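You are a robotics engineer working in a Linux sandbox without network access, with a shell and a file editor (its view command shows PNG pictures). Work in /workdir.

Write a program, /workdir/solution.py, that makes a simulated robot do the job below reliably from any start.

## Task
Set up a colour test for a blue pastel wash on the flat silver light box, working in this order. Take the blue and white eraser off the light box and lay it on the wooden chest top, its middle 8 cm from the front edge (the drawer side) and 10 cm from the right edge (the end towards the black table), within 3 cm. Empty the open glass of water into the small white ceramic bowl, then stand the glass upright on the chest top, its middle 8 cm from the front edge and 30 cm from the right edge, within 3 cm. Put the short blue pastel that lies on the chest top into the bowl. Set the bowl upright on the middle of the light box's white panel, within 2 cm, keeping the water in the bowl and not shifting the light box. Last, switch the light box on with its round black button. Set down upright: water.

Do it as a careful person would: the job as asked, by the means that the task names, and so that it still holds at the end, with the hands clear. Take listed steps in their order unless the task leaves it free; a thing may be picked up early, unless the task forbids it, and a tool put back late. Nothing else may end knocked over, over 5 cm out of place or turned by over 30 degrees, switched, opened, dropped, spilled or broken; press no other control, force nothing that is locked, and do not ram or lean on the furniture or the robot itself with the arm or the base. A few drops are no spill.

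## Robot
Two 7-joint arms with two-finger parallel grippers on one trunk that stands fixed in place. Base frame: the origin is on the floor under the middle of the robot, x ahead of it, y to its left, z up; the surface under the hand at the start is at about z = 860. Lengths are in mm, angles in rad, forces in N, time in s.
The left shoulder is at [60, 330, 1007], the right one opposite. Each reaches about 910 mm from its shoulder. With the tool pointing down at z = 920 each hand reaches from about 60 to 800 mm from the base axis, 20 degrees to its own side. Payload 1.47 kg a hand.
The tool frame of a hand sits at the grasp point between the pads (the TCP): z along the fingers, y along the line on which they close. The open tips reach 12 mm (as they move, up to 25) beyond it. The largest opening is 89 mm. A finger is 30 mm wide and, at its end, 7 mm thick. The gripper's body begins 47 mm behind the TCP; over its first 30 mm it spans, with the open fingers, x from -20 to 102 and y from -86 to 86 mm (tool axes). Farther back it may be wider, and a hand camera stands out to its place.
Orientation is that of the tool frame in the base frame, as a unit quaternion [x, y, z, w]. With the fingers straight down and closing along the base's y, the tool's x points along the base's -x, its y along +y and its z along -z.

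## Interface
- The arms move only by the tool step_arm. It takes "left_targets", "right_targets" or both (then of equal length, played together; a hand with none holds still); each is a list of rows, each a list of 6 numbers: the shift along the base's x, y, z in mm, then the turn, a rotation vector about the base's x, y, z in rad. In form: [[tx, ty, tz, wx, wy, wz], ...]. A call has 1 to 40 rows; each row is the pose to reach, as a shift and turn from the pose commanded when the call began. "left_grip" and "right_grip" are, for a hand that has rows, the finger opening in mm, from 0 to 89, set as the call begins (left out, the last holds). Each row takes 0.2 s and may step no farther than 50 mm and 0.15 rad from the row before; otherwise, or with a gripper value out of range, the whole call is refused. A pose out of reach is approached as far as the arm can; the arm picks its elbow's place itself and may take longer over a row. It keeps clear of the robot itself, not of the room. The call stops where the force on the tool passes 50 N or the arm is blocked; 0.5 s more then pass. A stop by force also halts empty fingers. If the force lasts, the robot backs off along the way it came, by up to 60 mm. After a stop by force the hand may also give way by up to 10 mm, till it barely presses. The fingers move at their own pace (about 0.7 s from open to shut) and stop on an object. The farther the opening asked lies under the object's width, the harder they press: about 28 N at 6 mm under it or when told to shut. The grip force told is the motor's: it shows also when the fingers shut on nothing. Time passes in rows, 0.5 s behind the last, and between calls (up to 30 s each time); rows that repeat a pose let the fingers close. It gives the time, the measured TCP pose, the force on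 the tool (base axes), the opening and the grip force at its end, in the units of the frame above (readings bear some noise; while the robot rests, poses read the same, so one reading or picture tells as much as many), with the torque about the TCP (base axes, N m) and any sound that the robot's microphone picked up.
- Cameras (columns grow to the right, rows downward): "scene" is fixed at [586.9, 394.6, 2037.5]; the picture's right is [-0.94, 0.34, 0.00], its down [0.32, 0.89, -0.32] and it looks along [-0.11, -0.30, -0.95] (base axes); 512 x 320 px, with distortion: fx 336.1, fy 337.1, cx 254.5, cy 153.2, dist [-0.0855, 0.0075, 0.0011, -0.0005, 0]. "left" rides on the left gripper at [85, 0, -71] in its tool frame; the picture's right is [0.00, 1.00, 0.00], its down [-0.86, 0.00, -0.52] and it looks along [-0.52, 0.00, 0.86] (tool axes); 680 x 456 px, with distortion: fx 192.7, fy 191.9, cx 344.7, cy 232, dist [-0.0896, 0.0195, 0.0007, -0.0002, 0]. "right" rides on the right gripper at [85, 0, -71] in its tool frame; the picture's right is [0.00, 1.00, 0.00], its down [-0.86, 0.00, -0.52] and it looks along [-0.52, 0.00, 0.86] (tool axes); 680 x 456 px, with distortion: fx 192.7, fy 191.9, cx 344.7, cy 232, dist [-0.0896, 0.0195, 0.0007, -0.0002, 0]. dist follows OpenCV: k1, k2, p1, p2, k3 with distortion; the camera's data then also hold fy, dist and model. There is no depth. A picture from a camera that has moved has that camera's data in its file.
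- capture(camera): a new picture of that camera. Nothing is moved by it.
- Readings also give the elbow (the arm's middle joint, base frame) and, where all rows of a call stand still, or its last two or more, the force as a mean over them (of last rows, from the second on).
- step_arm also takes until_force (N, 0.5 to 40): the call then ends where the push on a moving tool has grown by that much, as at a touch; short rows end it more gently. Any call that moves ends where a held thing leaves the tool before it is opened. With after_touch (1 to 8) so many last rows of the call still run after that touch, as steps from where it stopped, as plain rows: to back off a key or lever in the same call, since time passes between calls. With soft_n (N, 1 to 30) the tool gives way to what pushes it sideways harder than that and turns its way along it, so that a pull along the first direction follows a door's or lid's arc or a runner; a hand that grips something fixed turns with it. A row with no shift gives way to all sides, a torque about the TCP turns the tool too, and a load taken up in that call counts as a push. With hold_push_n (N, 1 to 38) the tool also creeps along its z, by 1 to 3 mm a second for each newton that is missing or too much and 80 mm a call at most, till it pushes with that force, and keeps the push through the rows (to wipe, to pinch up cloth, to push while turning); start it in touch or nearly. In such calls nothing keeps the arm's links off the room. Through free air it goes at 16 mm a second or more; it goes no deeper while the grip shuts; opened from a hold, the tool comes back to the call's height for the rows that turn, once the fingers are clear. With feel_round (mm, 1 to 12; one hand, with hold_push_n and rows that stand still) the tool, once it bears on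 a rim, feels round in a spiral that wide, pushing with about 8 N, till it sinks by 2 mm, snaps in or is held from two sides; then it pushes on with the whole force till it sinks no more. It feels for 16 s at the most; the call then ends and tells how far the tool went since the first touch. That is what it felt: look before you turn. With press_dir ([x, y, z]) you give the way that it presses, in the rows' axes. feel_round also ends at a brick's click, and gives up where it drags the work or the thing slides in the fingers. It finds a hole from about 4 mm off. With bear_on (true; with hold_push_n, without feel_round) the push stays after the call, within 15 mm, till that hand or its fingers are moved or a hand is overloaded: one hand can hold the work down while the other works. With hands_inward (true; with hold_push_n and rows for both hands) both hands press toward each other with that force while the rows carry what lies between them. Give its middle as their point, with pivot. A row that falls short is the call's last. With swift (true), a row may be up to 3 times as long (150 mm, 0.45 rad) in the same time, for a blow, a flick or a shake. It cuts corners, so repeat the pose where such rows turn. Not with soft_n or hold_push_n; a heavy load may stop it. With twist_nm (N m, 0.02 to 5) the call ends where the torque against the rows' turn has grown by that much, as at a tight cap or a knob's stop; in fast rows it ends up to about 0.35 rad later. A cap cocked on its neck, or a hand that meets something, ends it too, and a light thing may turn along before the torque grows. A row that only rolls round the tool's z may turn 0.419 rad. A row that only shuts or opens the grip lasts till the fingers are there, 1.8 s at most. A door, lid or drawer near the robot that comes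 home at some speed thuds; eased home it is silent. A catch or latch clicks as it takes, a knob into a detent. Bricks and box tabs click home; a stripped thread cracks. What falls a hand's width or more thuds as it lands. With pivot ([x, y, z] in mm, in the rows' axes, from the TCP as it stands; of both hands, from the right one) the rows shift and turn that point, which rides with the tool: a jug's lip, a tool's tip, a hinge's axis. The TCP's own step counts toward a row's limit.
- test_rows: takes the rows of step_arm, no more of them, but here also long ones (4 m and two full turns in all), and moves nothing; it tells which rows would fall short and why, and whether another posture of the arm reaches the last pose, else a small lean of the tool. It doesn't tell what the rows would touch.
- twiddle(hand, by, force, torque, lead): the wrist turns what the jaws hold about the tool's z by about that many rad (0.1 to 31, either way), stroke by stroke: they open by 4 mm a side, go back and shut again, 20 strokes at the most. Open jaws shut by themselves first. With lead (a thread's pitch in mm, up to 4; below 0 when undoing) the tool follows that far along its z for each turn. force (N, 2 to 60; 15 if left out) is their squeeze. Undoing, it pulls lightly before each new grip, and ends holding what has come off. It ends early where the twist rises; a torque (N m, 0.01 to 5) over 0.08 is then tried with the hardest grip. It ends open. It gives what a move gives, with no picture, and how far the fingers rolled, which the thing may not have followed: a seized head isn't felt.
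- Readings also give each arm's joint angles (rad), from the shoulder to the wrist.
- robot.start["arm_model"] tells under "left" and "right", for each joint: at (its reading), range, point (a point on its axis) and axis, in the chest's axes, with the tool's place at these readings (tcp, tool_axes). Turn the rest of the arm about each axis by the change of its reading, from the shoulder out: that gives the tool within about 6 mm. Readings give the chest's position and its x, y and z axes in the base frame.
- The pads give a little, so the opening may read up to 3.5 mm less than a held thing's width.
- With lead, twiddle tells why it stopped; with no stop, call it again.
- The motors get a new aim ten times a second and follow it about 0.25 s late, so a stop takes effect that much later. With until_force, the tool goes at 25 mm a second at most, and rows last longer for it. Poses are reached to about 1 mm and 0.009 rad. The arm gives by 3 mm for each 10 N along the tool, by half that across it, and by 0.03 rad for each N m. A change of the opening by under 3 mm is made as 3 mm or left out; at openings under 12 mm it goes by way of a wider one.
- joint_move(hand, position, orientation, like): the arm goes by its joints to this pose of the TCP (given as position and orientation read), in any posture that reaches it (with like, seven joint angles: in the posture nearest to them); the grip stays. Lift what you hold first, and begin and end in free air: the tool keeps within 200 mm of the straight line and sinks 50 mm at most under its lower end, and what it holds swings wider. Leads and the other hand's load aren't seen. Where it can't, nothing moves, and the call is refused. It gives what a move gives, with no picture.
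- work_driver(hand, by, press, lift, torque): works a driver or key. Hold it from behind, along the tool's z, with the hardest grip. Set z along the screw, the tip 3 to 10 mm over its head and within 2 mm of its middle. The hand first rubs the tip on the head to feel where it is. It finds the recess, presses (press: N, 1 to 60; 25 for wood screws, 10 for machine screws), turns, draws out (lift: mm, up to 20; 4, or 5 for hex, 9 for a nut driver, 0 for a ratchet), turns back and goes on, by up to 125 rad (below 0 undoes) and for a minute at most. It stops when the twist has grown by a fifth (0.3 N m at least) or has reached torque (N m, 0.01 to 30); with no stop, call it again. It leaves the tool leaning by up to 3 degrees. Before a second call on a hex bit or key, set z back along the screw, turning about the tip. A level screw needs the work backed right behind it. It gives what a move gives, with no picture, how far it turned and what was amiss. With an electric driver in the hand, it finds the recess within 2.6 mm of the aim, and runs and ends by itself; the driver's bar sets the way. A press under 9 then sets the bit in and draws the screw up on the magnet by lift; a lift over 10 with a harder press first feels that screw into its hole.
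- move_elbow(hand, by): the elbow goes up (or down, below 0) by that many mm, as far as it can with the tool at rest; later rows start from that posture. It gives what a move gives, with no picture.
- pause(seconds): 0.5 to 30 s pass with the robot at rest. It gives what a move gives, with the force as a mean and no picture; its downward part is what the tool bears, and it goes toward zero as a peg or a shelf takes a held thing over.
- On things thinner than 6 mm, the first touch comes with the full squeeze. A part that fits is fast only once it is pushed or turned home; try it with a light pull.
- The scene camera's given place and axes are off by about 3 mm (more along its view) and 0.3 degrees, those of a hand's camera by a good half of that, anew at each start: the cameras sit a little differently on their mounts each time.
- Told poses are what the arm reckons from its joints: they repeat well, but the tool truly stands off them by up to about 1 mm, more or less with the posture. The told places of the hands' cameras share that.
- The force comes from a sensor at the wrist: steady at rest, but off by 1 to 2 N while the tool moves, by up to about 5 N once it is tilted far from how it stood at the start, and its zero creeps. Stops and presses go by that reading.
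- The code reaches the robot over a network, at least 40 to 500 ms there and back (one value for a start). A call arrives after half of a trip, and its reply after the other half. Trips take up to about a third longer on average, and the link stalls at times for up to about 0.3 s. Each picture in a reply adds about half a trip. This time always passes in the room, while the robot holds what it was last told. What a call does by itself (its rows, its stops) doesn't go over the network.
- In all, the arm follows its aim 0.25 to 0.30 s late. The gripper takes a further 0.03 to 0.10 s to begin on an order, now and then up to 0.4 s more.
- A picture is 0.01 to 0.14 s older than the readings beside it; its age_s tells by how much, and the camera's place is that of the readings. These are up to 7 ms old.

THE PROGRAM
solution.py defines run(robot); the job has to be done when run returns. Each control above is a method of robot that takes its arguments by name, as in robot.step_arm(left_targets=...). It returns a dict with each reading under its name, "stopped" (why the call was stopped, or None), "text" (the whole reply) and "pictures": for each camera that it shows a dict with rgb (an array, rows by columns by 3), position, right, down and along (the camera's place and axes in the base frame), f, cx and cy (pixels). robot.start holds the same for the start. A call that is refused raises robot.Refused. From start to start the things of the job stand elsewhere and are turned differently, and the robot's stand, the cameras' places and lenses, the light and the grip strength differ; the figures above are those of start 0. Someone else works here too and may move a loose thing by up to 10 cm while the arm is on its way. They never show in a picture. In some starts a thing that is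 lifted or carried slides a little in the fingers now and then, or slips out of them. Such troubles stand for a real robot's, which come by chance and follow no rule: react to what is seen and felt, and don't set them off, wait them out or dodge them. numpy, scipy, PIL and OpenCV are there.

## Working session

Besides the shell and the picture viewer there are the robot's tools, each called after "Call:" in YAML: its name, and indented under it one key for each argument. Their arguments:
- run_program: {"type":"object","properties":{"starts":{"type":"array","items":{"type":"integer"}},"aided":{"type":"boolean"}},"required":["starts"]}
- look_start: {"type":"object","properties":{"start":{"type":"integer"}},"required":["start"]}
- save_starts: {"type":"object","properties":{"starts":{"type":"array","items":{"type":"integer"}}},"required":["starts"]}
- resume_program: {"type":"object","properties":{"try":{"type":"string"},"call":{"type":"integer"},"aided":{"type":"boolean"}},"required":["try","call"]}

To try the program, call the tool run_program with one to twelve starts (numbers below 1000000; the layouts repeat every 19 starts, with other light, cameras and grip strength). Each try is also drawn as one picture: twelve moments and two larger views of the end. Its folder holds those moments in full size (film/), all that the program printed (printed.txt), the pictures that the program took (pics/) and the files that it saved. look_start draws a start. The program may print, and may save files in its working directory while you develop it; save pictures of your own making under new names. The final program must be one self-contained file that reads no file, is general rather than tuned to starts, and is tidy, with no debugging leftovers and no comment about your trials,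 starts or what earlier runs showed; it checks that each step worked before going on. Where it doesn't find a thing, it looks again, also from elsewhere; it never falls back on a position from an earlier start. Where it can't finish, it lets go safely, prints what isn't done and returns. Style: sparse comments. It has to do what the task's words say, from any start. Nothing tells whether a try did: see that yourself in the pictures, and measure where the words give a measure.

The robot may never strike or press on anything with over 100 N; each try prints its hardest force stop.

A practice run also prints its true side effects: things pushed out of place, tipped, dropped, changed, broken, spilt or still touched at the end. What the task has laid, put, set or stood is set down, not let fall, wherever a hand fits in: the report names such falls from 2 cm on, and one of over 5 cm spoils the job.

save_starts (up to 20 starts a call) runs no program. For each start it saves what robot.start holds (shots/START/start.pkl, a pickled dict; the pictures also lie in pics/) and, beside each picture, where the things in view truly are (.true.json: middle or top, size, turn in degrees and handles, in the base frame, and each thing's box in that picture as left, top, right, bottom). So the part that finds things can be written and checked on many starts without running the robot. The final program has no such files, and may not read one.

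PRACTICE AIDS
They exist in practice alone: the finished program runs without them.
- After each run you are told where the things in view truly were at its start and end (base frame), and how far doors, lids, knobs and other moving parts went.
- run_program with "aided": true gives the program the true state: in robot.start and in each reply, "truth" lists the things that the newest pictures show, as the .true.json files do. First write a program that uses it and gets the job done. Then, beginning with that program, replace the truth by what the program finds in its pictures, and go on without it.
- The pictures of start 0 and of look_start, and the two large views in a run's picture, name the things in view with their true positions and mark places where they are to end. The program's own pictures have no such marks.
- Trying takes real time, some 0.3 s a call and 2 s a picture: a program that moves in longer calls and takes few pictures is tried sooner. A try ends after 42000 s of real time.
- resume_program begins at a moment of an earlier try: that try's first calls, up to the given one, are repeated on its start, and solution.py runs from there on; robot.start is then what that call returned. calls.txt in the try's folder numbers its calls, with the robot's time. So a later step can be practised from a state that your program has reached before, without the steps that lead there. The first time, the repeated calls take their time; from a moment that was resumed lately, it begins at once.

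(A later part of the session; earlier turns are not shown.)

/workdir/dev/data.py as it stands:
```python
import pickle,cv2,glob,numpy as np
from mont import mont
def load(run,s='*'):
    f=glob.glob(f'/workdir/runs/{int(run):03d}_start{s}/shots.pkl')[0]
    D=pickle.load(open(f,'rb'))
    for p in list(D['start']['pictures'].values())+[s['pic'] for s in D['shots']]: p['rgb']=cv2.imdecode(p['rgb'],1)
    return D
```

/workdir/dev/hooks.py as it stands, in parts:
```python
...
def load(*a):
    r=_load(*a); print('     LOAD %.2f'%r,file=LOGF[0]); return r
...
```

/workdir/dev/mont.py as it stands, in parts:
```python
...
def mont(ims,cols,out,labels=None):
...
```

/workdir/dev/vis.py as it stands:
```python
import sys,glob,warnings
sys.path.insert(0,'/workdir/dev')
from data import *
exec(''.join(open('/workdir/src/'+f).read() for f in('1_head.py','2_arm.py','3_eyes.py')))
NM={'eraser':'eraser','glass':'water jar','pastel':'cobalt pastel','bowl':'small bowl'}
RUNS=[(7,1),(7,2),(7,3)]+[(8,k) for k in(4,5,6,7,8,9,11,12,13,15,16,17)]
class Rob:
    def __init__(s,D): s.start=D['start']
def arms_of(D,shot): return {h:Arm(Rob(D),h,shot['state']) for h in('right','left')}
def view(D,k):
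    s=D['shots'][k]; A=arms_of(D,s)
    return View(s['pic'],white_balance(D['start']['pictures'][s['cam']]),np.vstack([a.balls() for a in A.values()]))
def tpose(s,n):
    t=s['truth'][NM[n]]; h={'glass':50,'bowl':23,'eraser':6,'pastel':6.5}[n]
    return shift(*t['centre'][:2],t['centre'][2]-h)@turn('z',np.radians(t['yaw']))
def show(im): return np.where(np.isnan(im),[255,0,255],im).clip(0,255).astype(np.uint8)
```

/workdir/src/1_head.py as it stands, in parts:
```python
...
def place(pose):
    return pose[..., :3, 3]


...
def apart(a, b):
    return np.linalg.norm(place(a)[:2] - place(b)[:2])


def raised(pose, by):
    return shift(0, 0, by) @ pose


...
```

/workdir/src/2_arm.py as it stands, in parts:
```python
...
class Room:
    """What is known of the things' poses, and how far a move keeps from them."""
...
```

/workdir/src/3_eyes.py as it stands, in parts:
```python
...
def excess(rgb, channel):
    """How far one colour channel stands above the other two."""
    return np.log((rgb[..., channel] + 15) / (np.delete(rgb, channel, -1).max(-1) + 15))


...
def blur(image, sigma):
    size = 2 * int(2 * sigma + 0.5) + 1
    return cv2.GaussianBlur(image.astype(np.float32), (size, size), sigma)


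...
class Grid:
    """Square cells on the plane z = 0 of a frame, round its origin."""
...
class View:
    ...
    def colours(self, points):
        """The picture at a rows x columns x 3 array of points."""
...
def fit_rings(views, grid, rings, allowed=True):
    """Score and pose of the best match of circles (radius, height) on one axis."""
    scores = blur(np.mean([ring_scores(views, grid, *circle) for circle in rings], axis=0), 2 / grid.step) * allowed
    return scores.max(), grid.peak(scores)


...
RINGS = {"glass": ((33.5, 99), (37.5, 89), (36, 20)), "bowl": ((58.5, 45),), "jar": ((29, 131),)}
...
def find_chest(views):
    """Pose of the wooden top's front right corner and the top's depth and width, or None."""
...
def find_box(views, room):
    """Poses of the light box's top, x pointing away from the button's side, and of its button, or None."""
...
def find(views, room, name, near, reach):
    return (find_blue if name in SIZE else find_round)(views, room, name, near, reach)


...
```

Call:
run_program:
  starts: [78,79,80,87,89,91,92,83,82,84,88,93]
  aided: true

```text
start 78: the program ran to its end; ended at 348 s after 185 calls; force stops 0; side effects: none; picture: runs/013_start78/film.png
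truly, at the start (base frame, mm): eraser middle [469.0, 290.0, 888.0], turned -90.0 degrees; chest top top [534.0, 110.0, 860.0], turned -90.0 degrees; water jar middle [520.0, 0.0, 910.0], turned -90.0 degrees; small bowl middle [496.0, -270.0, 883.0], turned -13.0 degrees; cobalt pastel middle [530.0, -148.0, 866.0], turned 94.0 degrees; light box top top [489.0, 290.0, 882.0], turned -90.0 degrees; light box power button middle [340.0, 125.0, 882.0], slid to -0.0 (shut 0.0, open 2.0); light box middle [480.0, 290.0, 871.0], turned -90.0 degrees; plant sprayer trigger middle [639.0, -201.0, 1040.0], turned to -0.0 degrees (shut 0.0, open 20.0); jar lid middle [650.0, -90.0, 984.0], turned -90.0 degrees; plant sprayer middle [650.0, -230.0, 972.0], turned -70.0 degrees; rice jar middle [650.0, -90.0, 924.0], turned -90.0 degrees; top chest drawer middle [467.0, 110.0, 756.0], slid to 0.0 (shut 0.0, open 413.0)
truly, at the end (base frame, mm): eraser middle [354.0, -222.0, 866.0], turned -90.0 degrees; chest top top [534.0, 110.0, 860.0], turned -90.0 degrees; water jar middle [354.0, -18.0, 910.0], turned -90.0 degrees; small bowl middle [489.0, 287.0, 905.0], turned -15.0 degrees; light box top top [489.0, 290.0, 882.0], turned -90.0 degrees; light box middle [480.0, 290.0, 871.0], turned -90.0 degrees; desk fan vanes middle [570.0, -632.0, 1065.0], turned to 0.0 degrees (shut 0.0, open 180.0)
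truly, parts that move: light box power button slides from 0 (shut) to 2 (open) mm: -0 at the start, -0 to 1.5 on the way, -0 at the end; plant sprayer trigger turns from 0 (shut) to 20 (open) degrees: -0 at the start, -0 to -0 on the way, -0 at the end; top chest drawer slides from 0 (shut) to 413 (open) mm: 0 at the start, 0 to 0 on the way, 0 at the end; desk fan vanes turns from 0 (shut) to 180 (open) degrees: 0 at the start, 0 to 0 on the way, 0 at the end; second chest drawer slides from 0 (shut) to 413 (open) mm: 0 at the start, 0 to 0 on the way, 0 at the end; desk fan speed dial turns from 0 (shut) to 120 (open) degrees: 0 at the start, 0 to 0 on the way, 0 at the end
The colour test is set up.
real 1060 s, cpu 70 s, 63 shots {'test_rows': 68, 'step_arm': 711, 'joint_move': 17, 'capture': 90, 'pause': 33}

start 79: the program ran to its end; ended at 401 s after 214 calls; force stops 0; side effects: none; picture: runs/013_start79/film.png
truly, at the start (base frame, mm): eraser middle [469.0, 240.0, 888.0], turned -90.0 degrees; chest top top [534.0, 60.0, 860.0], turned -90.0 degrees; water jar middle [347.0, -28.0, 910.0], turned -92.0 degrees; small bowl middle [490.0, -308.0, 883.0], turned 57.0 degrees; cobalt pastel middle [507.0, -33.0, 866.0], turned -37.0 degrees; light box top top [489.0, 240.0, 882.0], turned -90.0 degrees; light box power button middle [340.0, 75.0, 882.0], slid to -0.0 (shut 0.0, open 2.0); light box middle [480.0, 240.0, 871.0], turned -90.0 degrees; plant sprayer trigger middle [639.0, -251.0, 1040.0], turned to -0.0 degrees (shut 0.0, open 20.0); jar lid middle [650.0, -140.0, 984.0], turned -90.0 degrees; plant sprayer middle [650.0, -280.0, 972.0], turned -70.0 degrees; rice jar middle [650.0, -140.0, 924.0], turned -90.0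 degrees
truly, at the end (base frame, mm): eraser middle [354.0, -268.0, 866.0], turned -84.0 degrees; chest top top [534.0, 60.0, 860.0], turned -90.0 degrees; water jar middle [355.0, -67.0, 910.0], turned -161.0 degrees; small bowl middle [492.0, 238.0, 905.0], turned 57.0 degrees; light box top top [489.0, 240.0, 882.0], turned -90.0 degrees; light box middle [480.0, 240.0, 871.0], turned -90.0 degrees
truly, parts that move: light box power button slides from 0 (shut) to 2 (open) mm: -0 at the start, -0 to 1.1 on the way, -0 at the end; plant sprayer trigger turns from 0 (shut) to 20 (open) degrees: -0 at the start, -0 to -0 on the way, -0 at the end; top chest drawer slides from 0 (shut) to 413 (open) mm: 0 at the start, 0 to 0 on the way, 0 at the end; second chest drawer slides from 0 (shut) to 413 (open) mm: 0 at the start, 0 to 0 on the way, 0 at the end; desk fan vanes turns from 0 (shut) to 180 (open) degrees: 0 at the start, 0 to 0 on the way, 0 at the end; desk fan speed dial turns from 0 (shut) to 120 (open) degrees: 0 at the start, 0 to 0 on the way, 0 at the end
!! 33 work/move/put/carry/go stopped in row 9 (left hand): the held thing left the tool; the commanded pose is now the measured one
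Trying to lay the eraser on the chest top: the eraser slipped out of the fingers.
The colour test is set up.
real 1107 s, cpu 87 s, 72 shots {'test_rows': 97, 'step_arm': 735, 'joint_move': 19, 'capture': 91, 'pause': 35}

start 80: the program ran to its end; ended at 391 s after 185 calls; force stops 0; side effects: none; picture: runs/013_start80/film.png
truly, at the start (base frame, mm): eraser middle [419.0, 240.0, 888.0], turned -90.0 degrees; chest top top [484.0, 60.0, 860.0], turned -90.0 degrees; water jar middle [562.0, -30.0, 910.0], turned -91.0 degrees; small bowl middle [455.0, -246.0, 883.0], turned 13.0 degrees; cobalt pastel middle [249.0, -179.0, 866.0], turned 114.0 degrees; light box top top [439.0, 240.0, 882.0], turned -90.0 degrees; light box power button middle [290.0, 75.0, 882.0], slid to -0.0 (shut 0.0, open 2.0); light box middle [430.0, 240.0, 871.0], turned -90.0 degrees; plant sprayer trigger middle [590.0, -251.0, 1040.0], turned to -0.0 degrees (shut 0.0, open 20.0); jar lid middle [600.0, -140.0, 984.0], turned -90.0 degrees; plant sprayer middle [600.0, -280.0, 972.0], turned -70.0 degrees; top chest drawer middle [417.0, 60.0, 756.0], slid to 0.0 (shut 0.0, open 413.0); rice jar middle [600.0, -140.0, 924.0], turned -90.0 degrees
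truly, at the end (base frame, mm): eraser middle [306.0, -270.0, 866.0], turned -89.0 degrees; chest top top [484.0, 60.0, 860.0], turned -90.0 degrees; water jar middle [305.0, -72.0, 910.0], turned -113.0 degrees; small bowl middle [439.0, 237.0, 905.0], turned -21.0 degrees; light box top top [439.0, 240.0, 882.0], turned -90.0 degrees; light box power button middle [290.0, 75.0, 882.0], slid to -0.0 (shut 0.0, open 2.0); light box middle [430.0, 240.0, 871.0], turned -90.0 degrees; plant sprayer trigger middle [590.0, -251.0, 1040.0], turned to -0.0 degrees (shut 0.0, open 20.0); desk fan vanes middle [520.0, -682.0, 1065.0], turned to 0.0 degrees (shut 0.0, open 180.0)
truly, parts that move: light box power button slides from 0 (shut) to 2 (open) mm: -0 at the start, -0 to 1 on the way, -0 at the end; plant sprayer trigger turns from 0 (shut) to 20 (open) degrees: -0 at the start, -0 to -0 on the way, -0 at the end; top chest drawer slides from 0 (shut) to 413 (open) mm: 0 at the start, 0 to 0 on the way, 0 at the end; desk fan vanes turns from 0 (shut) to 180 (open) degrees: 0 at the start, 0 to 0 on the way, 0 at the end
The colour test is set up.
real 1054 s, cpu 57 s, 63 shots {'test_rows': 69, 'step_arm': 677, 'joint_move': 23, 'capture': 110, 'pause': 51}

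start 87: the program ran to its end; ended at 360 s after 191 calls; force stops 0; side effects: none; picture: runs/013_start87/film.png
truly, at the start (base frame, mm): eraser middle [519.0, 290.0, 888.0], turned -90.0 degrees; chest top top [584.0, 110.0, 860.0], turned -90.0 degrees; water jar middle [601.0, -29.0, 910.0], turned -87.0 degrees; small bowl middle [496.0, -249.0, 883.0], turned -80.0 degrees; cobalt pastel middle [488.0, -159.0, 866.0], turned -9.0 degrees; light box top top [539.0, 290.0, 882.0], turned -90.0 degrees; light box middle [530.0, 290.0, 871.0], turned -90.0 degrees
truly, at the end (base frame, mm): eraser middle [399.0, -216.0, 866.0], turned -54.0 degrees; chest top top [584.0, 110.0, 860.0], turned -90.0 degrees; water jar middle [405.0, -18.0, 910.0], turned -87.0 degrees; small bowl middle [538.0, 287.0, 905.0], turned -65.0 degrees; light box top top [539.0, 290.0, 882.0], turned -90.0 degrees; light box middle [530.0, 290.0, 871.0], turned -90.0 degrees
truly, parts that move: top chest drawer slides from 0 (shut) to 413 (open) mm: 0 at the start, 0 to 0 on the way, 0 at the end; plant sprayer trigger turns from 0 (shut) to 20 (open) degrees: -0 at the start, -0 to -0 on the way, -0 at the end; light box power button slides from 0 (shut) to 2 (open) mm: -0 at the start, -0 to 2 on the way, -0 at the end; second chest drawer slides from 0 (shut) to 413 (open) mm: 0 at the start, 0 to 0 on the way, 0 at the end; third chest drawer slides from 0 (shut) to 413 (open) mm: 0 at the start, 0 to 0 on the way, 0 at the end; desk fan vanes turns from 0 (shut) to 180 (open) degrees: 0 at the start, 0 to 0 on the way, 0 at the end; desk fan speed dial turns from 0 (shut) to 120 (open) degrees: 0 at the start, 0 to 0 on the way, 0 at the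 end
The colour test is set up.
real 1043 s, cpu 61 s, 63 shots {'test_rows': 70, 'step_arm': 668, 'joint_move': 19, 'capture': 94, 'pause': 58}

start 89: the program ran to its end; ended at 395 s after 204 calls; force stops 0; side effects: none; picture: runs/013_start89/film.png
truly, at the start (base frame, mm): eraser middle [469.0, 240.0, 888.0], turned -90.0 degrees; chest top top [534.0, 60.0, 860.0], turned -90.0 degrees; water jar middle [556.0, -170.0, 910.0], turned -177.0 degrees; small bowl middle [430.0, -180.0, 883.0], turned -90.0 degrees; cobalt pastel middle [615.0, -21.0, 866.0], turned 29.0 degrees; light box top top [489.0, 240.0, 882.0], turned -90.0 degrees; light box power button middle [340.0, 75.0, 882.0], slid to -0.0 (shut 0.0, open 2.0); light box middle [480.0, 240.0, 871.0], turned -90.0 degrees; plant sprayer trigger middle [640.0, -251.0, 1040.0], turned to -0.0 degrees (shut 0.0, open 20.0); jar lid middle [650.0, -140.0, 984.0], turned -90.0 degrees; plant sprayer middle [650.0, -280.0, 972.0], turned -70.0 degrees; rice jar middle [650.0, -140.0, 924.0], turned -90.0 degrees
truly, at the end (base frame, mm): eraser middle [358.0, -270.0, 866.0], turned -91.0 degrees; chest top top [534.0, 60.0, 860.0], turned -90.0 degrees; water jar middle [355.0, -69.0, 910.0], turned -177.0 degrees; small bowl middle [489.0, 241.0, 905.0], turned -90.0 degrees; light box top top [489.0, 240.0, 882.0], turned -90.0 degrees; light box middle [480.0, 240.0, 871.0], turned -90.0 degrees
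truly, parts that move: light box power button slides from 0 (shut) to 2 (open) mm: -0 at the start, -0 to 1.3 on the way, -0 at the end; plant sprayer trigger turns from 0 (shut) to 20 (open) degrees: -0 at the start, -0 to -0 on the way, -0 at the end; top chest drawer slides from 0 (shut) to 413 (open) mm: 0 at the start, 0 to 0 on the way, 0 at the end; second chest drawer slides from 0 (shut) to 413 (open) mm: 0 at the start, 0 to 0 on the way, 0 at the end
Trying to empty the glass into the bowl: the bowl has been moved.
The colour test is set up.
real 1074 s, cpu 54 s, 71 shots {'test_rows': 63, 'step_arm': 733, 'joint_move': 22, 'capture': 114, 'pause': 37}

start 91: the program ran to its end; ended at 348 s after 186 calls; force stops 0; side effects: none; picture: runs/013_start91/film.png
truly, at the start (base frame, mm): eraser middle [419.0, 290.0, 888.0], turned -90.0 degrees; chest top top [484.0, 110.0, 860.0], turned -90.0 degrees; water jar middle [655.0, 11.0, 910.0], turned -7.0 degrees; small bowl middle [420.0, -165.0, 883.0], turned -76.0 degrees; cobalt pastel middle [376.0, 37.0, 866.0], turned 162.0 degrees; light box top top [439.0, 290.0, 882.0], turned -90.0 degrees; light box power button middle [290.0, 125.0, 882.0], slid to -0.0 (shut 0.0, open 2.0); light box middle [430.0, 290.0, 871.0], turned -90.0 degrees; plant sprayer trigger middle [589.0, -201.0, 1040.0], turned to -0.0 degrees (shut 0.0, open 20.0); jar lid middle [600.0, -90.0, 984.0], turned -90.0 degrees
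truly, at the end (base frame, mm): eraser middle [306.0, -215.0, 866.0], turned -89.0 degrees; chest top top [484.0, 110.0, 860.0], turned -90.0 degrees; water jar middle [294.0, -24.0, 910.0], turned -41.0 degrees; small bowl middle [443.0, 293.0, 905.0], turned -71.0 degrees; light box top top [439.0, 290.0, 882.0], turned -90.0 degrees; light box middle [430.0, 290.0, 871.0], turned -90.0 degrees; desk fan vanes middle [520.0, -632.0, 1065.0], turned to 0.0 degrees (shut 0.0, open 180.0); plant sprayer trigger middle [589.0, -201.0, 1040.0], turned to -0.0 degrees (shut 0.0, open 20.0)
truly, parts that move: light box power button slides from 0 (shut) to 2 (open) mm: -0 at the start, -0 to 2 on the way, -0 at the end; plant sprayer trigger turns from 0 (shut) to 20 (open) degrees: -0 at the start, -0 to -0 on the way, -0 at the end; desk fan vanes turns from 0 (shut) to 180 (open) degrees: 0 at the start, 0 to 0 on the way, 0 at the end; top chest drawer slides from 0 (shut) to 413 (open) mm: 0 at the start, 0 to 0 on the way, 0 at the end; second chest drawer slides from 0 (shut) to 413 (open) mm: 0 at the start, 0 to 0 on the way, 0 at the end
The colour test is set up.
real 999 s, cpu 43 s, 63 shots {'test_rows': 56, 'step_arm': 688, 'joint_move': 14, 'capture': 99, 'pause': 59}

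start 92: the program ran to its end; ended at 346 s after 190 calls; force stops 0; side effects: none; picture: runs/013_start92/film.png
truly, at the start (base frame, mm): eraser middle [519.0, 290.0, 888.0], turned -90.0 degrees; chest top top [584.0, 110.0, 860.0], turned -90.0 degrees; water jar middle [570.0, 0.0, 910.0], turned -90.0 degrees; small bowl middle [480.0, -130.0, 883.0], turned -90.0 degrees; cobalt pastel middle [635.0, -69.0, 866.0], turned -30.0 degrees; light box top top [539.0, 290.0, 882.0], turned -90.0 degrees; light box power button middle [390.0, 125.0, 882.0], slid to -0.0 (shut 0.0, open 2.0); light box middle [530.0, 290.0, 871.0], turned -90.0 degrees; plant sprayer trigger middle [690.0, -201.0, 1040.0], turned to -0.0 degrees (shut 0.0, open 20.0); jar lid middle [700.0, -90.0, 984.0], turned -90.0 degrees
truly, at the end (base frame, mm): eraser middle [410.0, -221.0, 866.0], turned -90.0 degrees; chest top top [584.0, 110.0, 860.0], turned -90.0 degrees; water jar middle [409.0, -20.0, 910.0], turned -107.0 degrees; small bowl middle [539.0, 287.0, 905.0], turned -83.0 degrees; light box top top [539.0, 290.0, 882.0], turned -90.0 degrees; light box middle [530.0, 290.0, 871.0], turned -90.0 degrees
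truly, parts that move: light box power button slides from 0 (shut) to 2 (open) mm: -0 at the start, -0 to 1.5 on the way, -0 at the end; plant sprayer trigger turns from 0 (shut) to 20 (open) degrees: -0 at the start, -0 to -0 on the way, -0 at the end; top chest drawer slides from 0 (shut) to 413 (open) mm: 0 at the start, 0 to 0 on the way, 0 at the end; second chest drawer slides from 0 (shut) to 413 (open) mm: 0 at the start, 0 to 0 on the way, 0 at the end; third chest drawer slides from 0 (shut) to 413 (open) mm: 0 at the start, 0 to 0 on the way, 0 at the end
The colour test is set up.
real 1076 s, cpu 47 s, 63 shots {'test_rows': 55, 'step_arm': 735, 'joint_move': 18, 'capture': 125, 'pause': 51}

start 83: the program ran to its end; ended at 442 s after 211 calls; force stops 0; side effects: none; picture: runs/013_start83/film.png
truly, at the start (base frame, mm): eraser middle [419.0, 240.0, 888.0], turned -90.0 degrees; chest top top [484.0, 60.0, 860.0], turned -90.0 degrees; water jar middle [282.0, -130.0, 910.0], turned 117.0 degrees; small bowl middle [436.0, -193.0, 883.0], turned -111.0 degrees; cobalt pastel middle [383.0, -47.0, 866.0], turned -158.0 degrees; light box top top [439.0, 240.0, 882.0], turned -90.0 degrees; light box power button middle [290.0, 75.0, 882.0], slid to -0.0 (shut 0.0, open 2.0); light box middle [430.0, 240.0, 871.0], turned -90.0 degrees; plant sprayer trigger middle [590.0, -251.0, 1040.0], turned to -0.0 degrees (shut 0.0, open 20.0); jar lid middle [600.0, -140.0, 984.0], turned -90.0 degrees; plant sprayer middle [600.0, -280.0, 972.0], turned -70.0 degrees; rice jar middle [600.0, -140.0, 924.0], turned -90.0 degrees
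truly, at the end (base frame, mm): eraser middle [307.0, -266.0, 866.0], turned -91.0 degrees; chest top top [484.0, 60.0, 860.0], turned -90.0 degrees; water jar middle [296.0, -72.0, 910.0], turned 134.0 degrees; small bowl middle [443.0, 243.0, 905.0], turned -128.0 degrees; light box top top [439.0, 240.0, 882.0], turned -90.0 degrees; light box middle [430.0, 240.0, 871.0], turned -90.0 degrees; plant sprayer trigger middle [590.0, -251.0, 1040.0], turned to -0.0 degrees (shut 0.0, open 20.0); desk fan vanes middle [520.0, -682.0, 1065.0], turned to 0.0 degrees (shut 0.0, open 180.0)
truly, parts that move: light box power button slides from 0 (shut) to 2 (open) mm: -0 at the start, -0 to 2 on the way, -0 at the end; plant sprayer trigger turns from 0 (shut) to 20 (open) degrees: -0 at the start, -0 to -0 on the way, -0 at the end; desk fan vanes turns from 0 (shut) to 180 (open) degrees: 0 at the start, 0 to 0 on the way, 0 at the end; top chest drawer slides from 0 (shut) to 413 (open) mm: 0 at the start, 0 to 0 on the way, 0 at the end
!! 33 work/move/put/carry/go stopped in row 8 (left hand): the held thing left the tool; the commanded pose is now the measured one
Trying to lay the eraser on the chest top: the eraser slipped out of the fingers.
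The colour test is set up.
real 1213 s, cpu 60 s, 72 shots {'test_rows': 87, 'step_arm': 849, 'joint_move': 16, 'capture': 131, 'pause': 32}

start 82: the program ran to its end; ended at 353 s after 186 calls; force stops 0; side effects: none; picture: runs/013_start82/film.png
truly, at the start (base frame, mm): eraser middle [469.0, 290.0, 888.0], turned -90.0 degrees; chest top top [534.0, 110.0, 860.0], turned -90.0 degrees; water jar middle [520.0, 0.0, 910.0], turned -90.0 degrees; small bowl middle [510.0, -241.0, 883.0], turned -138.0 degrees; cobalt pastel middle [308.0, -99.0, 866.0], turned -49.0 degrees; light box top top [489.0, 290.0, 882.0], turned -90.0 degrees; light box power button middle [340.0, 125.0, 882.0], slid to -0.0 (shut 0.0, open 2.0); light box middle [480.0, 290.0, 871.0], turned -90.0 degrees; plant sprayer trigger middle [639.0, -201.0, 1040.0], turned to -0.0 degrees (shut 0.0, open 20.0); jar lid middle [650.0, -90.0, 984.0], turned -90.0 degrees; plant sprayer middle [650.0, -230.0, 972.0], turned -70.0 degrees; rice jar middle [650.0, -90.0, 924.0], turned -90.0 degrees
truly, at the end (base frame, mm): eraser middle [356.0, -219.0, 866.0], turned -89.0 degrees; chest top top [534.0, 110.0, 860.0], turned -90.0 degrees; water jar middle [360.0, -7.0, 910.0], turned -108.0 degrees; small bowl middle [489.0, 290.0, 905.0], turned -142.0 degrees; light box top top [489.0, 290.0, 882.0], turned -90.0 degrees; light box middle [480.0, 290.0, 871.0], turned -90.0 degrees; desk fan vanes middle [570.0, -632.0, 1065.0], turned to 0.0 degrees (shut 0.0, open 180.0)
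truly, parts that move: light box power button slides from 0 (shut) to 2 (open) mm: -0 at the start, -0 to 1.5 on the way, -0 at the end; plant sprayer trigger turns from 0 (shut) to 20 (open) degrees: -0 at the start, -0 to -0 on the way, -0 at the end; desk fan vanes turns from 0 (shut) to 180 (open) degrees: 0 at the start, 0 to 0 on the way, 0 at the end; top chest drawer slides from 0 (shut) to 413 (open) mm: 0 at the start, 0 to 0 on the way, 0 at the end; second chest drawer slides from 0 (shut) to 413 (open) mm: 0 at the start, 0 to 0 on the way, 0 at the end; desk fan speed dial turns from 0 (shut) to 120 (open) degrees: 0 at the start, 0 to 0 on the way, 0 at the end
The colour test is set up.
real 1043 s, cpu 62 s, 63 shots {'test_rows': 63, 'step_arm': 684, 'joint_move': 20, 'capture': 91, 'pause': 48}

start 84: the program ran to its end; ended at 339 s after 197 calls; force stops 0; side effects: none; picture: runs/013_start84/film.png
truly, at the start (base frame, mm): eraser middle [469.0, 240.0, 888.0], turned -90.0 degrees; chest top top [534.0, 60.0, 860.0], turned -90.0 degrees; water jar middle [561.0, -50.0, 910.0], turned -93.0 degrees; small bowl middle [493.0, -212.0, 883.0], turned -157.0 degrees; cobalt pastel middle [645.0, -34.0, 866.0], turned -97.0 degrees; light box top top [489.0, 240.0, 882.0], turned -90.0 degrees; light box power button middle [340.0, 75.0, 882.0], slid to -0.0 (shut 0.0, open 2.0); light box middle [480.0, 240.0, 871.0], turned -90.0 degrees; plant sprayer trigger middle [639.0, -251.0, 1040.0], turned to -0.0 degrees (shut 0.0, open 20.0); jar lid middle [650.0, -140.0, 984.0], turned -90.0 degrees; plant sprayer middle [650.0, -280.0, 972.0], turned -70.0 degrees; rice jar middle [650.0, -140.0, 924.0], turned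 -90.0 degrees
truly, at the end (base frame, mm): eraser middle [352.0, -272.0, 866.0], turned -90.0 degrees; chest top top [534.0, 60.0, 860.0], turned -90.0 degrees; water jar middle [353.0, -71.0, 910.0], turned -128.0 degrees; small bowl middle [488.0, 241.0, 905.0], turned -154.0 degrees; light box top top [489.0, 240.0, 882.0], turned -90.0 degrees; light box power button middle [340.0, 75.0, 882.0], slid to -0.0 (shut 0.0, open 2.0); light box middle [480.0, 240.0, 871.0], turned -90.0 degrees
truly, parts that move: light box power button slides from 0 (shut) to 2 (open) mm: -0 at the start, -0 to 1.5 on the way, -0 at the end; plant sprayer trigger turns from 0 (shut) to 20 (open) degrees: -0 at the start, -0 to -0 on the way, -0 at the end; top chest drawer slides from 0 (shut) to 413 (open) mm: 0 at the start, 0 to 0 on the way, 0 at the end; second chest drawer slides from 0 (shut) to 413 (open) mm: 0 at the start, 0 to 0 on the way, 0 at the end; desk fan vanes turns from 0 (shut) to 180 (open) degrees: 0 at the start, 0 to 0 on the way, 0 at the end
The colour test is set up.
real 967 s, cpu 60 s, 66 shots {'test_rows': 62, 'step_arm': 629, 'joint_move': 22, 'capture': 83, 'pause': 51}

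start 88: the program ran to its end; ended at 330 s after 186 calls; force stops 0; side effects: none; picture: runs/013_start88/film.png
truly, at the start (base frame, mm): eraser middle [519.0, 290.0, 888.0], turned -90.0 degrees; chest top top [584.0, 110.0, 860.0], turned -90.0 degrees; water jar middle [653.0, 14.0, 910.0], turned 178.0 degrees; small bowl middle [542.0, -197.0, 883.0], turned 36.0 degrees; cobalt pastel middle [389.0, -148.0, 866.0], turned -126.0 degrees; light box top top [539.0, 290.0, 882.0], turned -90.0 degrees; light box power button middle [390.0, 125.0, 882.0], slid to -0.0 (shut 0.0, open 2.0); light box middle [530.0, 290.0, 871.0], turned -90.0 degrees; plant sprayer trigger middle [689.0, -201.0, 1040.0], turned to -0.0 degrees (shut 0.0, open 20.0); jar lid middle [700.0, -90.0, 984.0], turned -90.0 degrees; plant sprayer middle [700.0, -230.0, 972.0], turned -70.0 degrees
truly, at the end (base frame, mm): eraser middle [408.0, -220.0, 866.0], turned -89.0 degrees; chest top top [584.0, 110.0, 860.0], turned -90.0 degrees; water jar middle [407.0, -17.0, 910.0], turned 145.0 degrees; small bowl middle [544.0, 292.0, 905.0], turned 35.0 degrees; light box top top [539.0, 290.0, 882.0], turned -90.0 degrees; light box middle [530.0, 290.0, 871.0], turned -90.0 degrees
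truly, parts that move: light box power button slides from 0 (shut) to 2 (open) mm: -0 at the start, -0 to 0.6 on the way, -0 at the end; plant sprayer trigger turns from 0 (shut) to 20 (open) degrees: -0 at the start, -0 to -0 on the way, -0 at the end; top chest drawer slides from 0 (shut) to 413 (open) mm: 0 at the start, 0 to 0 on the way, 0 at the end; second chest drawer slides from 0 (shut) to 413 (open) mm: 0 at the start, 0 to 0 on the way, 0 at the end; third chest drawer slides from 0 (shut) to 413 (open) mm: 0 at the start, 0 to 0 on the way, 0 at the end
The colour test is set up.
real 1073 s, cpu 55 s, 63 shots {'test_rows': 51, 'step_arm': 765, 'joint_move': 18, 'capture': 79, 'pause': 42}

start 93: the program ran to its end; ended at 352 s after 186 calls; force stops 0; side effects: none; picture: runs/013_start93/film.png
truly, at the start (base frame, mm): eraser middle [519.0, 290.0, 888.0], turned -90.0 degrees; chest top top [584.0, 110.0, 860.0], turned -90.0 degrees; water jar middle [610.0, -89.0, 910.0], turned 179.0 degrees; small bowl middle [510.0, -218.0, 883.0], turned -175.0 degrees; cobalt pastel middle [669.0, -13.0, 866.0], turned -61.0 degrees; light box top top [539.0, 290.0, 882.0], turned -90.0 degrees; light box power button middle [390.0, 125.0, 882.0], slid to -0.0 (shut 0.0, open 2.0); light box middle [530.0, 290.0, 871.0], turned -90.0 degrees; plant sprayer trigger middle [690.0, -201.0, 1040.0], turned to -0.0 degrees (shut 0.0, open 20.0); jar lid middle [700.0, -90.0, 984.0], turned -90.0 degrees
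truly, at the end (base frame, mm): eraser middle [406.0, -218.0, 866.0], turned -141.0 degrees; chest top top [584.0, 110.0, 860.0], turned -90.0 degrees; water jar middle [405.0, -14.0, 910.0], turned 149.0 degrees; small bowl middle [544.0, 294.0, 905.0], turned -175.0 degrees; light box top top [539.0, 290.0, 882.0], turned -90.0 degrees; light box middle [530.0, 290.0, 871.0], turned -90.0 degrees
truly, parts that move: light box power button slides from 0 (shut) to 2 (open) mm: -0 at the start, -0 to 2 on the way, -0 at the end; plant sprayer trigger turns from 0 (shut) to 20 (open) degrees: -0 at the start, -0 to -0 on the way, -0 at the end; top chest drawer slides from 0 (shut) to 413 (open) mm: 0 at the start, 0 to 0 on the way, 0 at the end; second chest drawer slides from 0 (shut) to 413 (open) mm: 0 at the start, 0 to 0 on the way, 0 at the end; third chest drawer slides from 0 (shut) to 413 (open) mm: 0 at the start, 0 to 0 on the way, 0 at the end; desk fan vanes turns from 0 (shut) to 180 (open) degrees: 0 at the start, 0 to 0 on the way, 0 at the end
The colour test is set up.
real 1217 s, cpu 49 s, 63 shots {'test_rows': 50, 'step_arm': 892, 'joint_move': 19, 'capture': 115, 'pause': 50}
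```

```bash
cd /workdir && for d in runs/013_*; do echo "== $d"; grep -E "SPOT" $d/log.txt | tail -4 | sed 's/^ *SPOT//' | tr '\n' ';'; grep GLOW $d/log.txt | tr -d '\n'; echo; done; echo; grep -n "NONE" runs/013_*/log.txt | head -20; echo; grep switch_on runs/013_start88/log.txt | cut -c1-220; echo; sed -n '/^31 /,/^48 /p' runs/013_start79/log.txt | cut -c1-200
```

```text
== runs/013_start78
 pastel 1 [] NONE ; pastel 1 [] NONE ; pastel 1 [] NONE ; pastel 1 [] ([494.0, 287.0, 882.0], -86) err 1.8;     GLOW 0.03     GLOW 0.92
== runs/013_start79
 eraser 5 [] ([357.0, -268.0, 860.0], -81) err 2.7; pastel 5 [] NONE ; pastel 1 [] NONE ; pastel 1 [] ([494.0, 248.0, 882.0], -33) err 554.3;     GLOW 0.06     GLOW 0.86
== runs/013_start80
 pastel 1 [] NONE ; pastel 1 [] NONE ; pastel 1 [] NONE ; pastel 1 [] NONE ;     GLOW 0.23     GLOW 0.99
== runs/013_start82
 pastel 1 [] NONE ; pastel 1 [] NONE ; pastel 1 [] NONE ; pastel 1 [] ([498.0, 292.0, 882.0], -88) err 530.8;     GLOW 0.10     GLOW 0.92
== runs/013_start83
 eraser 5 [] ([309.0, -266.0, 860.0], -87) err 1.9; pastel 5 [] NONE ; pastel 1 [] NONE ; pastel 1 [] ([446.0, 255.0, 882.0], -70) err 14.6;     GLOW 0.26     GLOW 1.01
== runs/013_start84
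 bowl 8 [0.41] ([488.0, 241.0, 882.0], 0) err 0.2; glass 8 [0.3] ([352.0, -70.0, 860.0], 0) err 1.3; eraser 8 [] ([350.0, -276.0, 860.0], -91) err 4.4; pastel 8 [] ([487.0, 245.0, 882.0], -90) err 6.5;     GLOW 0.08     GLOW 0.97
== runs/013_start87
 glass 5 [0.31] ([406.0, -18.0, 860.0], 0) err 1.1; eraser 5 [] ([401.0, -216.0, 860.0], -55) err 2.0; pastel 5 [] NONE ; pastel 1 [] ([543.0, 298.0, 882.0], -37) err 548.0;     GLOW 0.09     GLOW 0.91
== runs/013_start88
 pastel 1 [] NONE ; pastel 1 [] NONE ; pastel 1 [] NONE ; pastel 1 [] ([555.0, 299.0, 882.0], 54) err 490.9;     GLOW 0.09     GLOW 0.88
== runs/013_start89
 eraser 5 [] ([359.0, -271.0, 860.0], -90) err 1.2; pastel 5 [] NONE ; pastel 1 [] NONE ; pastel 1 [] ([488.0, 254.0, 882.0], 24) err 11.6;     GLOW -0.01     GLOW 0.84
== runs/013_start91
 pastel 1 [] NONE ; pastel 1 [] NONE ; pastel 1 [] NONE ; pastel 1 [] NONE ;     GLOW 0.18     GLOW 0.85
== runs/013_start92
 pastel 1 [] NONE ; pastel 1 [] NONE ; pastel 1 [] NONE ; pastel 1 [] NONE ;     GLOW 0.07     GLOW 0.91
== runs/013_start93
 pastel 1 [] NONE ; pastel 1 [] NONE ; pastel 1 [] NONE ; pastel 1 [] ([564.0, 287.0, 882.0], 87) err 4.0;     GLOW 0.08     GLOW 0.83

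runs/013_start78/log.txt:236:     SPOT pastel 5 [] NONE 
runs/013_start78/log.txt:237:     SPOT pastel 1 [] NONE 
runs/013_start78/log.txt:238:     SPOT pastel 1 [] NONE 
runs/013_start78/log.txt:239:     SPOT pastel 1 [] NONE 
runs/013_start79/log.txt:266:     SPOT pastel 5 [] NONE 
runs/013_start79/log.txt:267:     SPOT pastel 1 [] NONE 
runs/013_start80/log.txt:235:     SPOT pastel 5 [] NONE 
runs/013_start80/log.txt:236:     SPOT pastel 1 [] NONE 
runs/013_start80/log.txt:237:     SPOT pastel 1 [] NONE 
runs/013_start80/log.txt:238:     SPOT pastel 1 [] NONE 
runs/013_start80/log.txt:239:     SPOT pastel 1 [] NONE 
runs/013_start80/log.txt:240:     SPOT pastel 1 [] NONE 
runs/013_start82/log.txt:232:     SPOT pastel 5 [] NONE 
runs/013_start82/log.txt:233:     SPOT pastel 1 [] NONE 
runs/013_start82/log.txt:234:     SPOT pastel 1 [] NONE 
runs/013_start82/log.txt:235:     SPOT pastel 1 [] NONE 
runs/013_start83/log.txt:269:     SPOT pastel 5 [] NONE 
runs/013_start83/log.txt:270:     SPOT pastel 1 [] NONE 
runs/013_start87/log.txt:238:     SPOT pastel 5 [] NONE 
runs/013_start88/log.txt:236:     SPOT pastel 5 [] NONE 

168 t 300.6 work/switch_on/go l [393.5, 128.1, 979.0] F [0.1, -0.1, 0.4] M [0.01, 0.02, -0.01] w 0.0 21.3 q [0.1, -0.3, 0.4, 2.3, 0.1, 1.1, -0.1] 
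169   shot 56 left work/switch_on/view
170 t 303.0 work/switch_on/go l [394.0, 128.1, 917.7] F [0.0, -0.1, 0.3] M [0.0, 0.0, -0.01] w 0.0 21.2 q [0.1, -0.2, 0.4, 2.4, 0.1, 0.9, -0.1] 
171 t 306.5 work/switch_on/feel l [394.7, 127.8, 907.1] F [-0.4, 0.4, 2.6] M [0.0, 0.02, -0.01] w 0.0 19.7 q [0.1, -0.2, 0.4, 2.4, 0.1, 0.9, -0.1] heard: click stopped in row 15 (left hand): the force on the tool changed
172 t 308.8 work/switch_on/go l [393.8, 128.8, 978.4] F [0.0, 0.0, 0.0] M [0.0, 0.01, -0.02] w 0.0 21.2 q [0.1, -0.3, 0.4, 2.3, 0.1, 1.1, -0.1] 
173   shot 57 left work/switch_on/view
```

View /workdir/runs/013_start88/film.png

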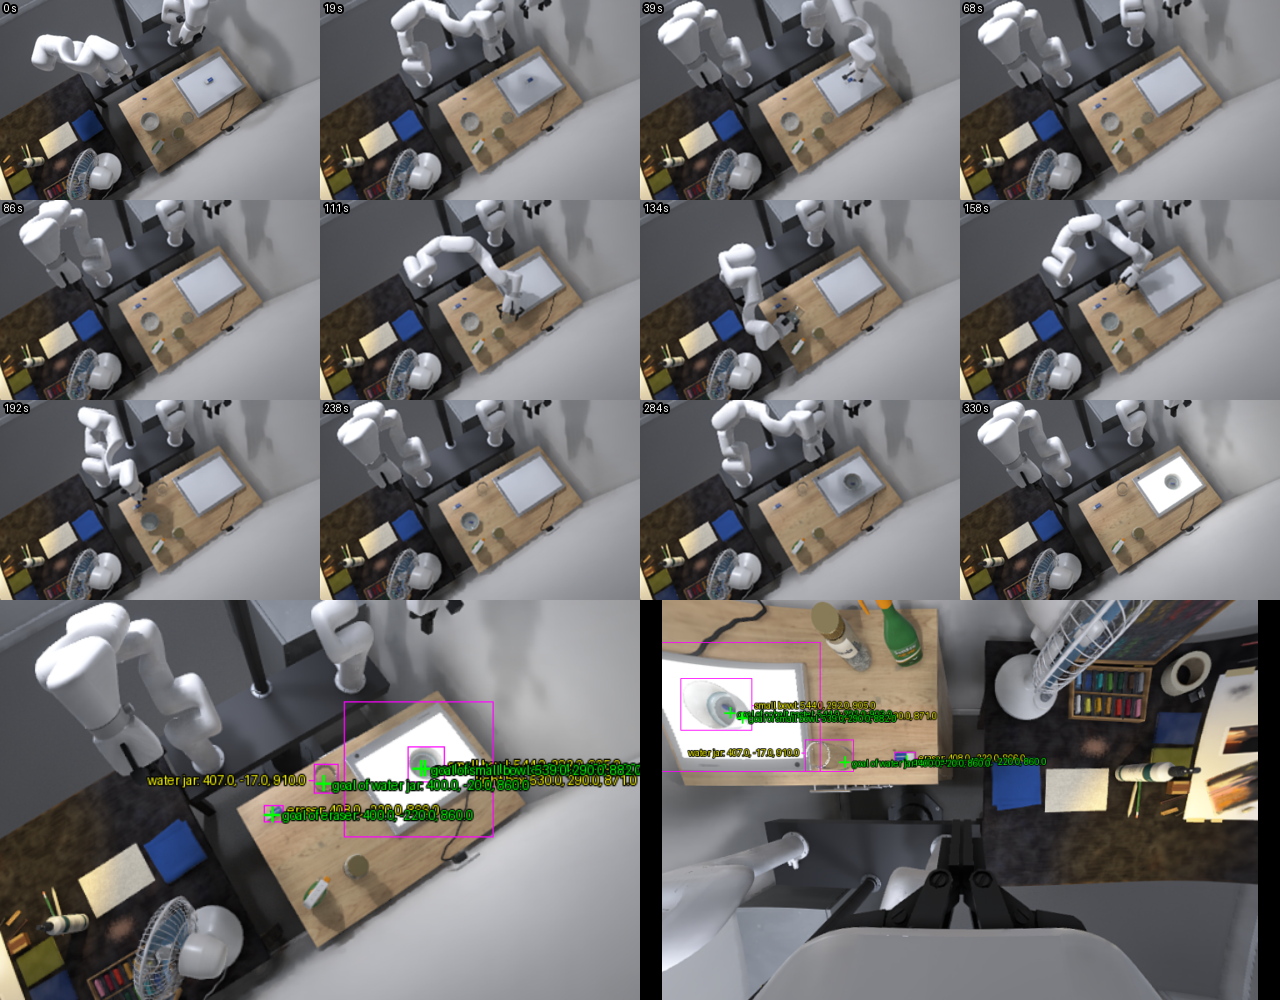

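```bash
cd /workdir/dev && cat > t_lit.py <<'EOF'
from vis import *
warnings.simplefilter('ignore')
run=int(sys.argv[1]); ims=[];L=[]
for st in sorted(int(f.split('start')[1]) for f in glob.glob(f'/workdir/runs/{run:03d}_start*')):
    D=load(run,st); S=D['shots']
    kl=[k for k,s in enumerate(S) if 'switch_on' in s['stack']]
    V0=[view(D,k) for k in range(5)]
    room=Room([]); room.things['chest'],room.chest_size=find_chest(V0)
    out=[]
    for tag,ks in (('dark',range(kl[0]-5,kl[0])),('lit',range(kl[-1]+1,kl[-1]+6))):
        V=[view(D,k) for k in ks]
        b=find_box(V,room); tb=S[-1]['truth']['light box']['centre']
        if b: room.things['box']=b[0]
        bowl=tpose(S[-1],'bowl')
        sc=[]
        for n in ('bowl','glass'):
            p=find(V,room,n,room.middle,room.chest_size/2)
            s=fit_rings(V,Grid(tpose(S[-1],n),10,1.5),RINGS[n])[0]
            sc.append((n,round(float(s),2),None if p is None else round(apart(p,tpose(S[-1],n)),1)))
            if p is not None: room.things[n]=p
        G=Grid(raised(bowl,12),50,0.6)
        ex=[np.nanmax(blur(np.nan_to_num(excess(v.colours(G.points),2)),3)) for v in V]
        print(st,tag,'box',None if not b else np.round(place(b[0])[:2]-tb[:2],1),sc,np.round(ex,2))
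        if st in (80,84,91,92):
            ims+=[show(v.colours(G.points)) for v in V]; L+=[f'{st} {tag}']*5
mont(ims,10,'/tmp/c.png',L)
EOF
python t_lit.py 13
```

```text
78 dark box [ 0.5 -3.1] [('bowl', 0.55, np.float64(3.6)), ('glass', 0.33, np.float64(1.3))] [0.38 0.46 0.4  0.43 0.42]
78 lit box [ 0.4 -2.2] [('bowl', 0.56, np.float64(3.2)), ('glass', 0.32, np.float64(1.8))] [0.19 0.29 0.2  0.23 0.25]
79 dark box [ 2.8 -0.8] [('bowl', 0.53, np.float64(3.8)), ('glass', 0.31, np.float64(3.8))] [0.4  0.46 0.4  0.47 0.44]
79 lit box [ 1.8 -1.1] [('bowl', 0.49, np.float64(3.0)), ('glass', 0.32, np.float64(3.8))] [0.26 0.28 0.22 0.29 0.27]
80 dark box [ 1.2 -2.2] [('bowl', 0.58, np.float64(2.9)), ('glass', 0.33, np.float64(2.9))] [0.38 0.45 0.4  0.44 0.39]
80 lit box [ 2.2 -1.2] [('bowl', 0.57, np.float64(2.9)), ('glass', 0.32, np.float64(2.9))] [0.21 0.26 0.22 0.26 0.26]
82 dark box [ 1.5 -0.2] [('bowl', 0.56, np.float64(3.2)), ('glass', 0.34, np.float64(3.1))] [0.41 0.47 0.4  0.46 0.44]
82 lit box [1.5 0.8] [('bowl', 0.45, np.float64(2.0)), ('glass', 0.33, np.float64(3.1))] [0.26 0.28 0.21 0.29 0.28]
83 dark box [2.2 2.8] [('bowl', 0.54, np.float64(4.6)), ('glass', 0.31, np.float64(5.9))] [0.41 0.47 0.39 0.47 0.44]
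83 lit box [2.2 2.8] [('bowl', 0.56, np.float64(4.7)), ('glass', 0.29, np.float64(1.3))] [0.26 0.28 0.22 0.3  0.29]
84 dark box [-1.5 -1.3] [('bowl', 0.47, np.float64(0.6)), ('glass', 0.31, np.float64(1.6))] [0.41 0.46 0.41 0.46 0.45]
84 lit box None [('bowl', 0.39, np.float64(0.2)), ('glass', 0.31, np.float64(1.6))] [0.26 0.3  0.21 0.3  0.28]
87 dark box [ 0. -1.] [('bowl', 0.53, np.float64(2.1)), ('glass', 0.32, np.float64(1.1))] [0.45 0.46 0.42 0.47 0.47]
87 lit box [-0.  -2.4] [('bowl', 0.51, np.float64(1.1)), ('glass', 0.31, np.float64(1.1))] [0.26 0.28 0.21 0.29 0.3 ]
88 dark box [5.  1.2] [('bowl', 0.55, np.float64(6.0)), ('glass', 0.35, np.float64(4.2))] [0.37 0.45 0.41 0.45 0.41]
88 lit box [4.2 2.3] [('bowl', 0.5, np.float64(5.6)), ('glass', 0.34, np.float64(2.1))] [0.23 0.3  0.22 0.28 0.28]
89 dark box [-0.9  1.2] [('bowl', 0.57, np.float64(3.5)), ('glass', 0.31, np.float64(0.3))] [0.4  0.47 0.39 0.44 0.44]
89 lit box [-0.1  1.2] [('bowl', 0.53, np.float64(3.3)), ('glass', 0.3, np.float64(0.3))] [0.23 0.28 0.2  0.29 0.28]
91 dark box [1.  2.5] [('bowl', 0.52, np.float64(3.6)), ('glass', 0.31, np.float64(1.8))] [0.36 0.37 0.41 0.39 0.39]
91 lit box [1.  2.5] [('bowl', 0.55, np.float64(2.7)), ('glass', 0.31, np.float64(1.0))] [0.2  0.18 0.23 0.24 0.22]
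92 dark box [-0.1 -3. ] [('bowl', 0.56, np.float64(2.0)), ('glass', 0.34, np.float64(1.0))] [0.36 0.42 0.37 0.43 0.41]
92 lit box [ 1.1 -2.6] [('bowl', 0.49, np.float64(1.2)), ('glass', 0.32, np.float64(1.7))] [0.2  0.26 0.18 0.26 0.26]
93 dark box [3.2 4. ] [('bowl', 0.53, np.float64(4.1)), ('glass', 0.35, np.float64(5.5))] [0.42 0.47 0.4  0.47 0.44]
93 lit box [2.2 4. ] [('bowl', 0.39, np.float64(4.4)), ('glass', 0.33, np.float64(3.8))] [0.28 0.31 0.25 0.29 0.29]
```

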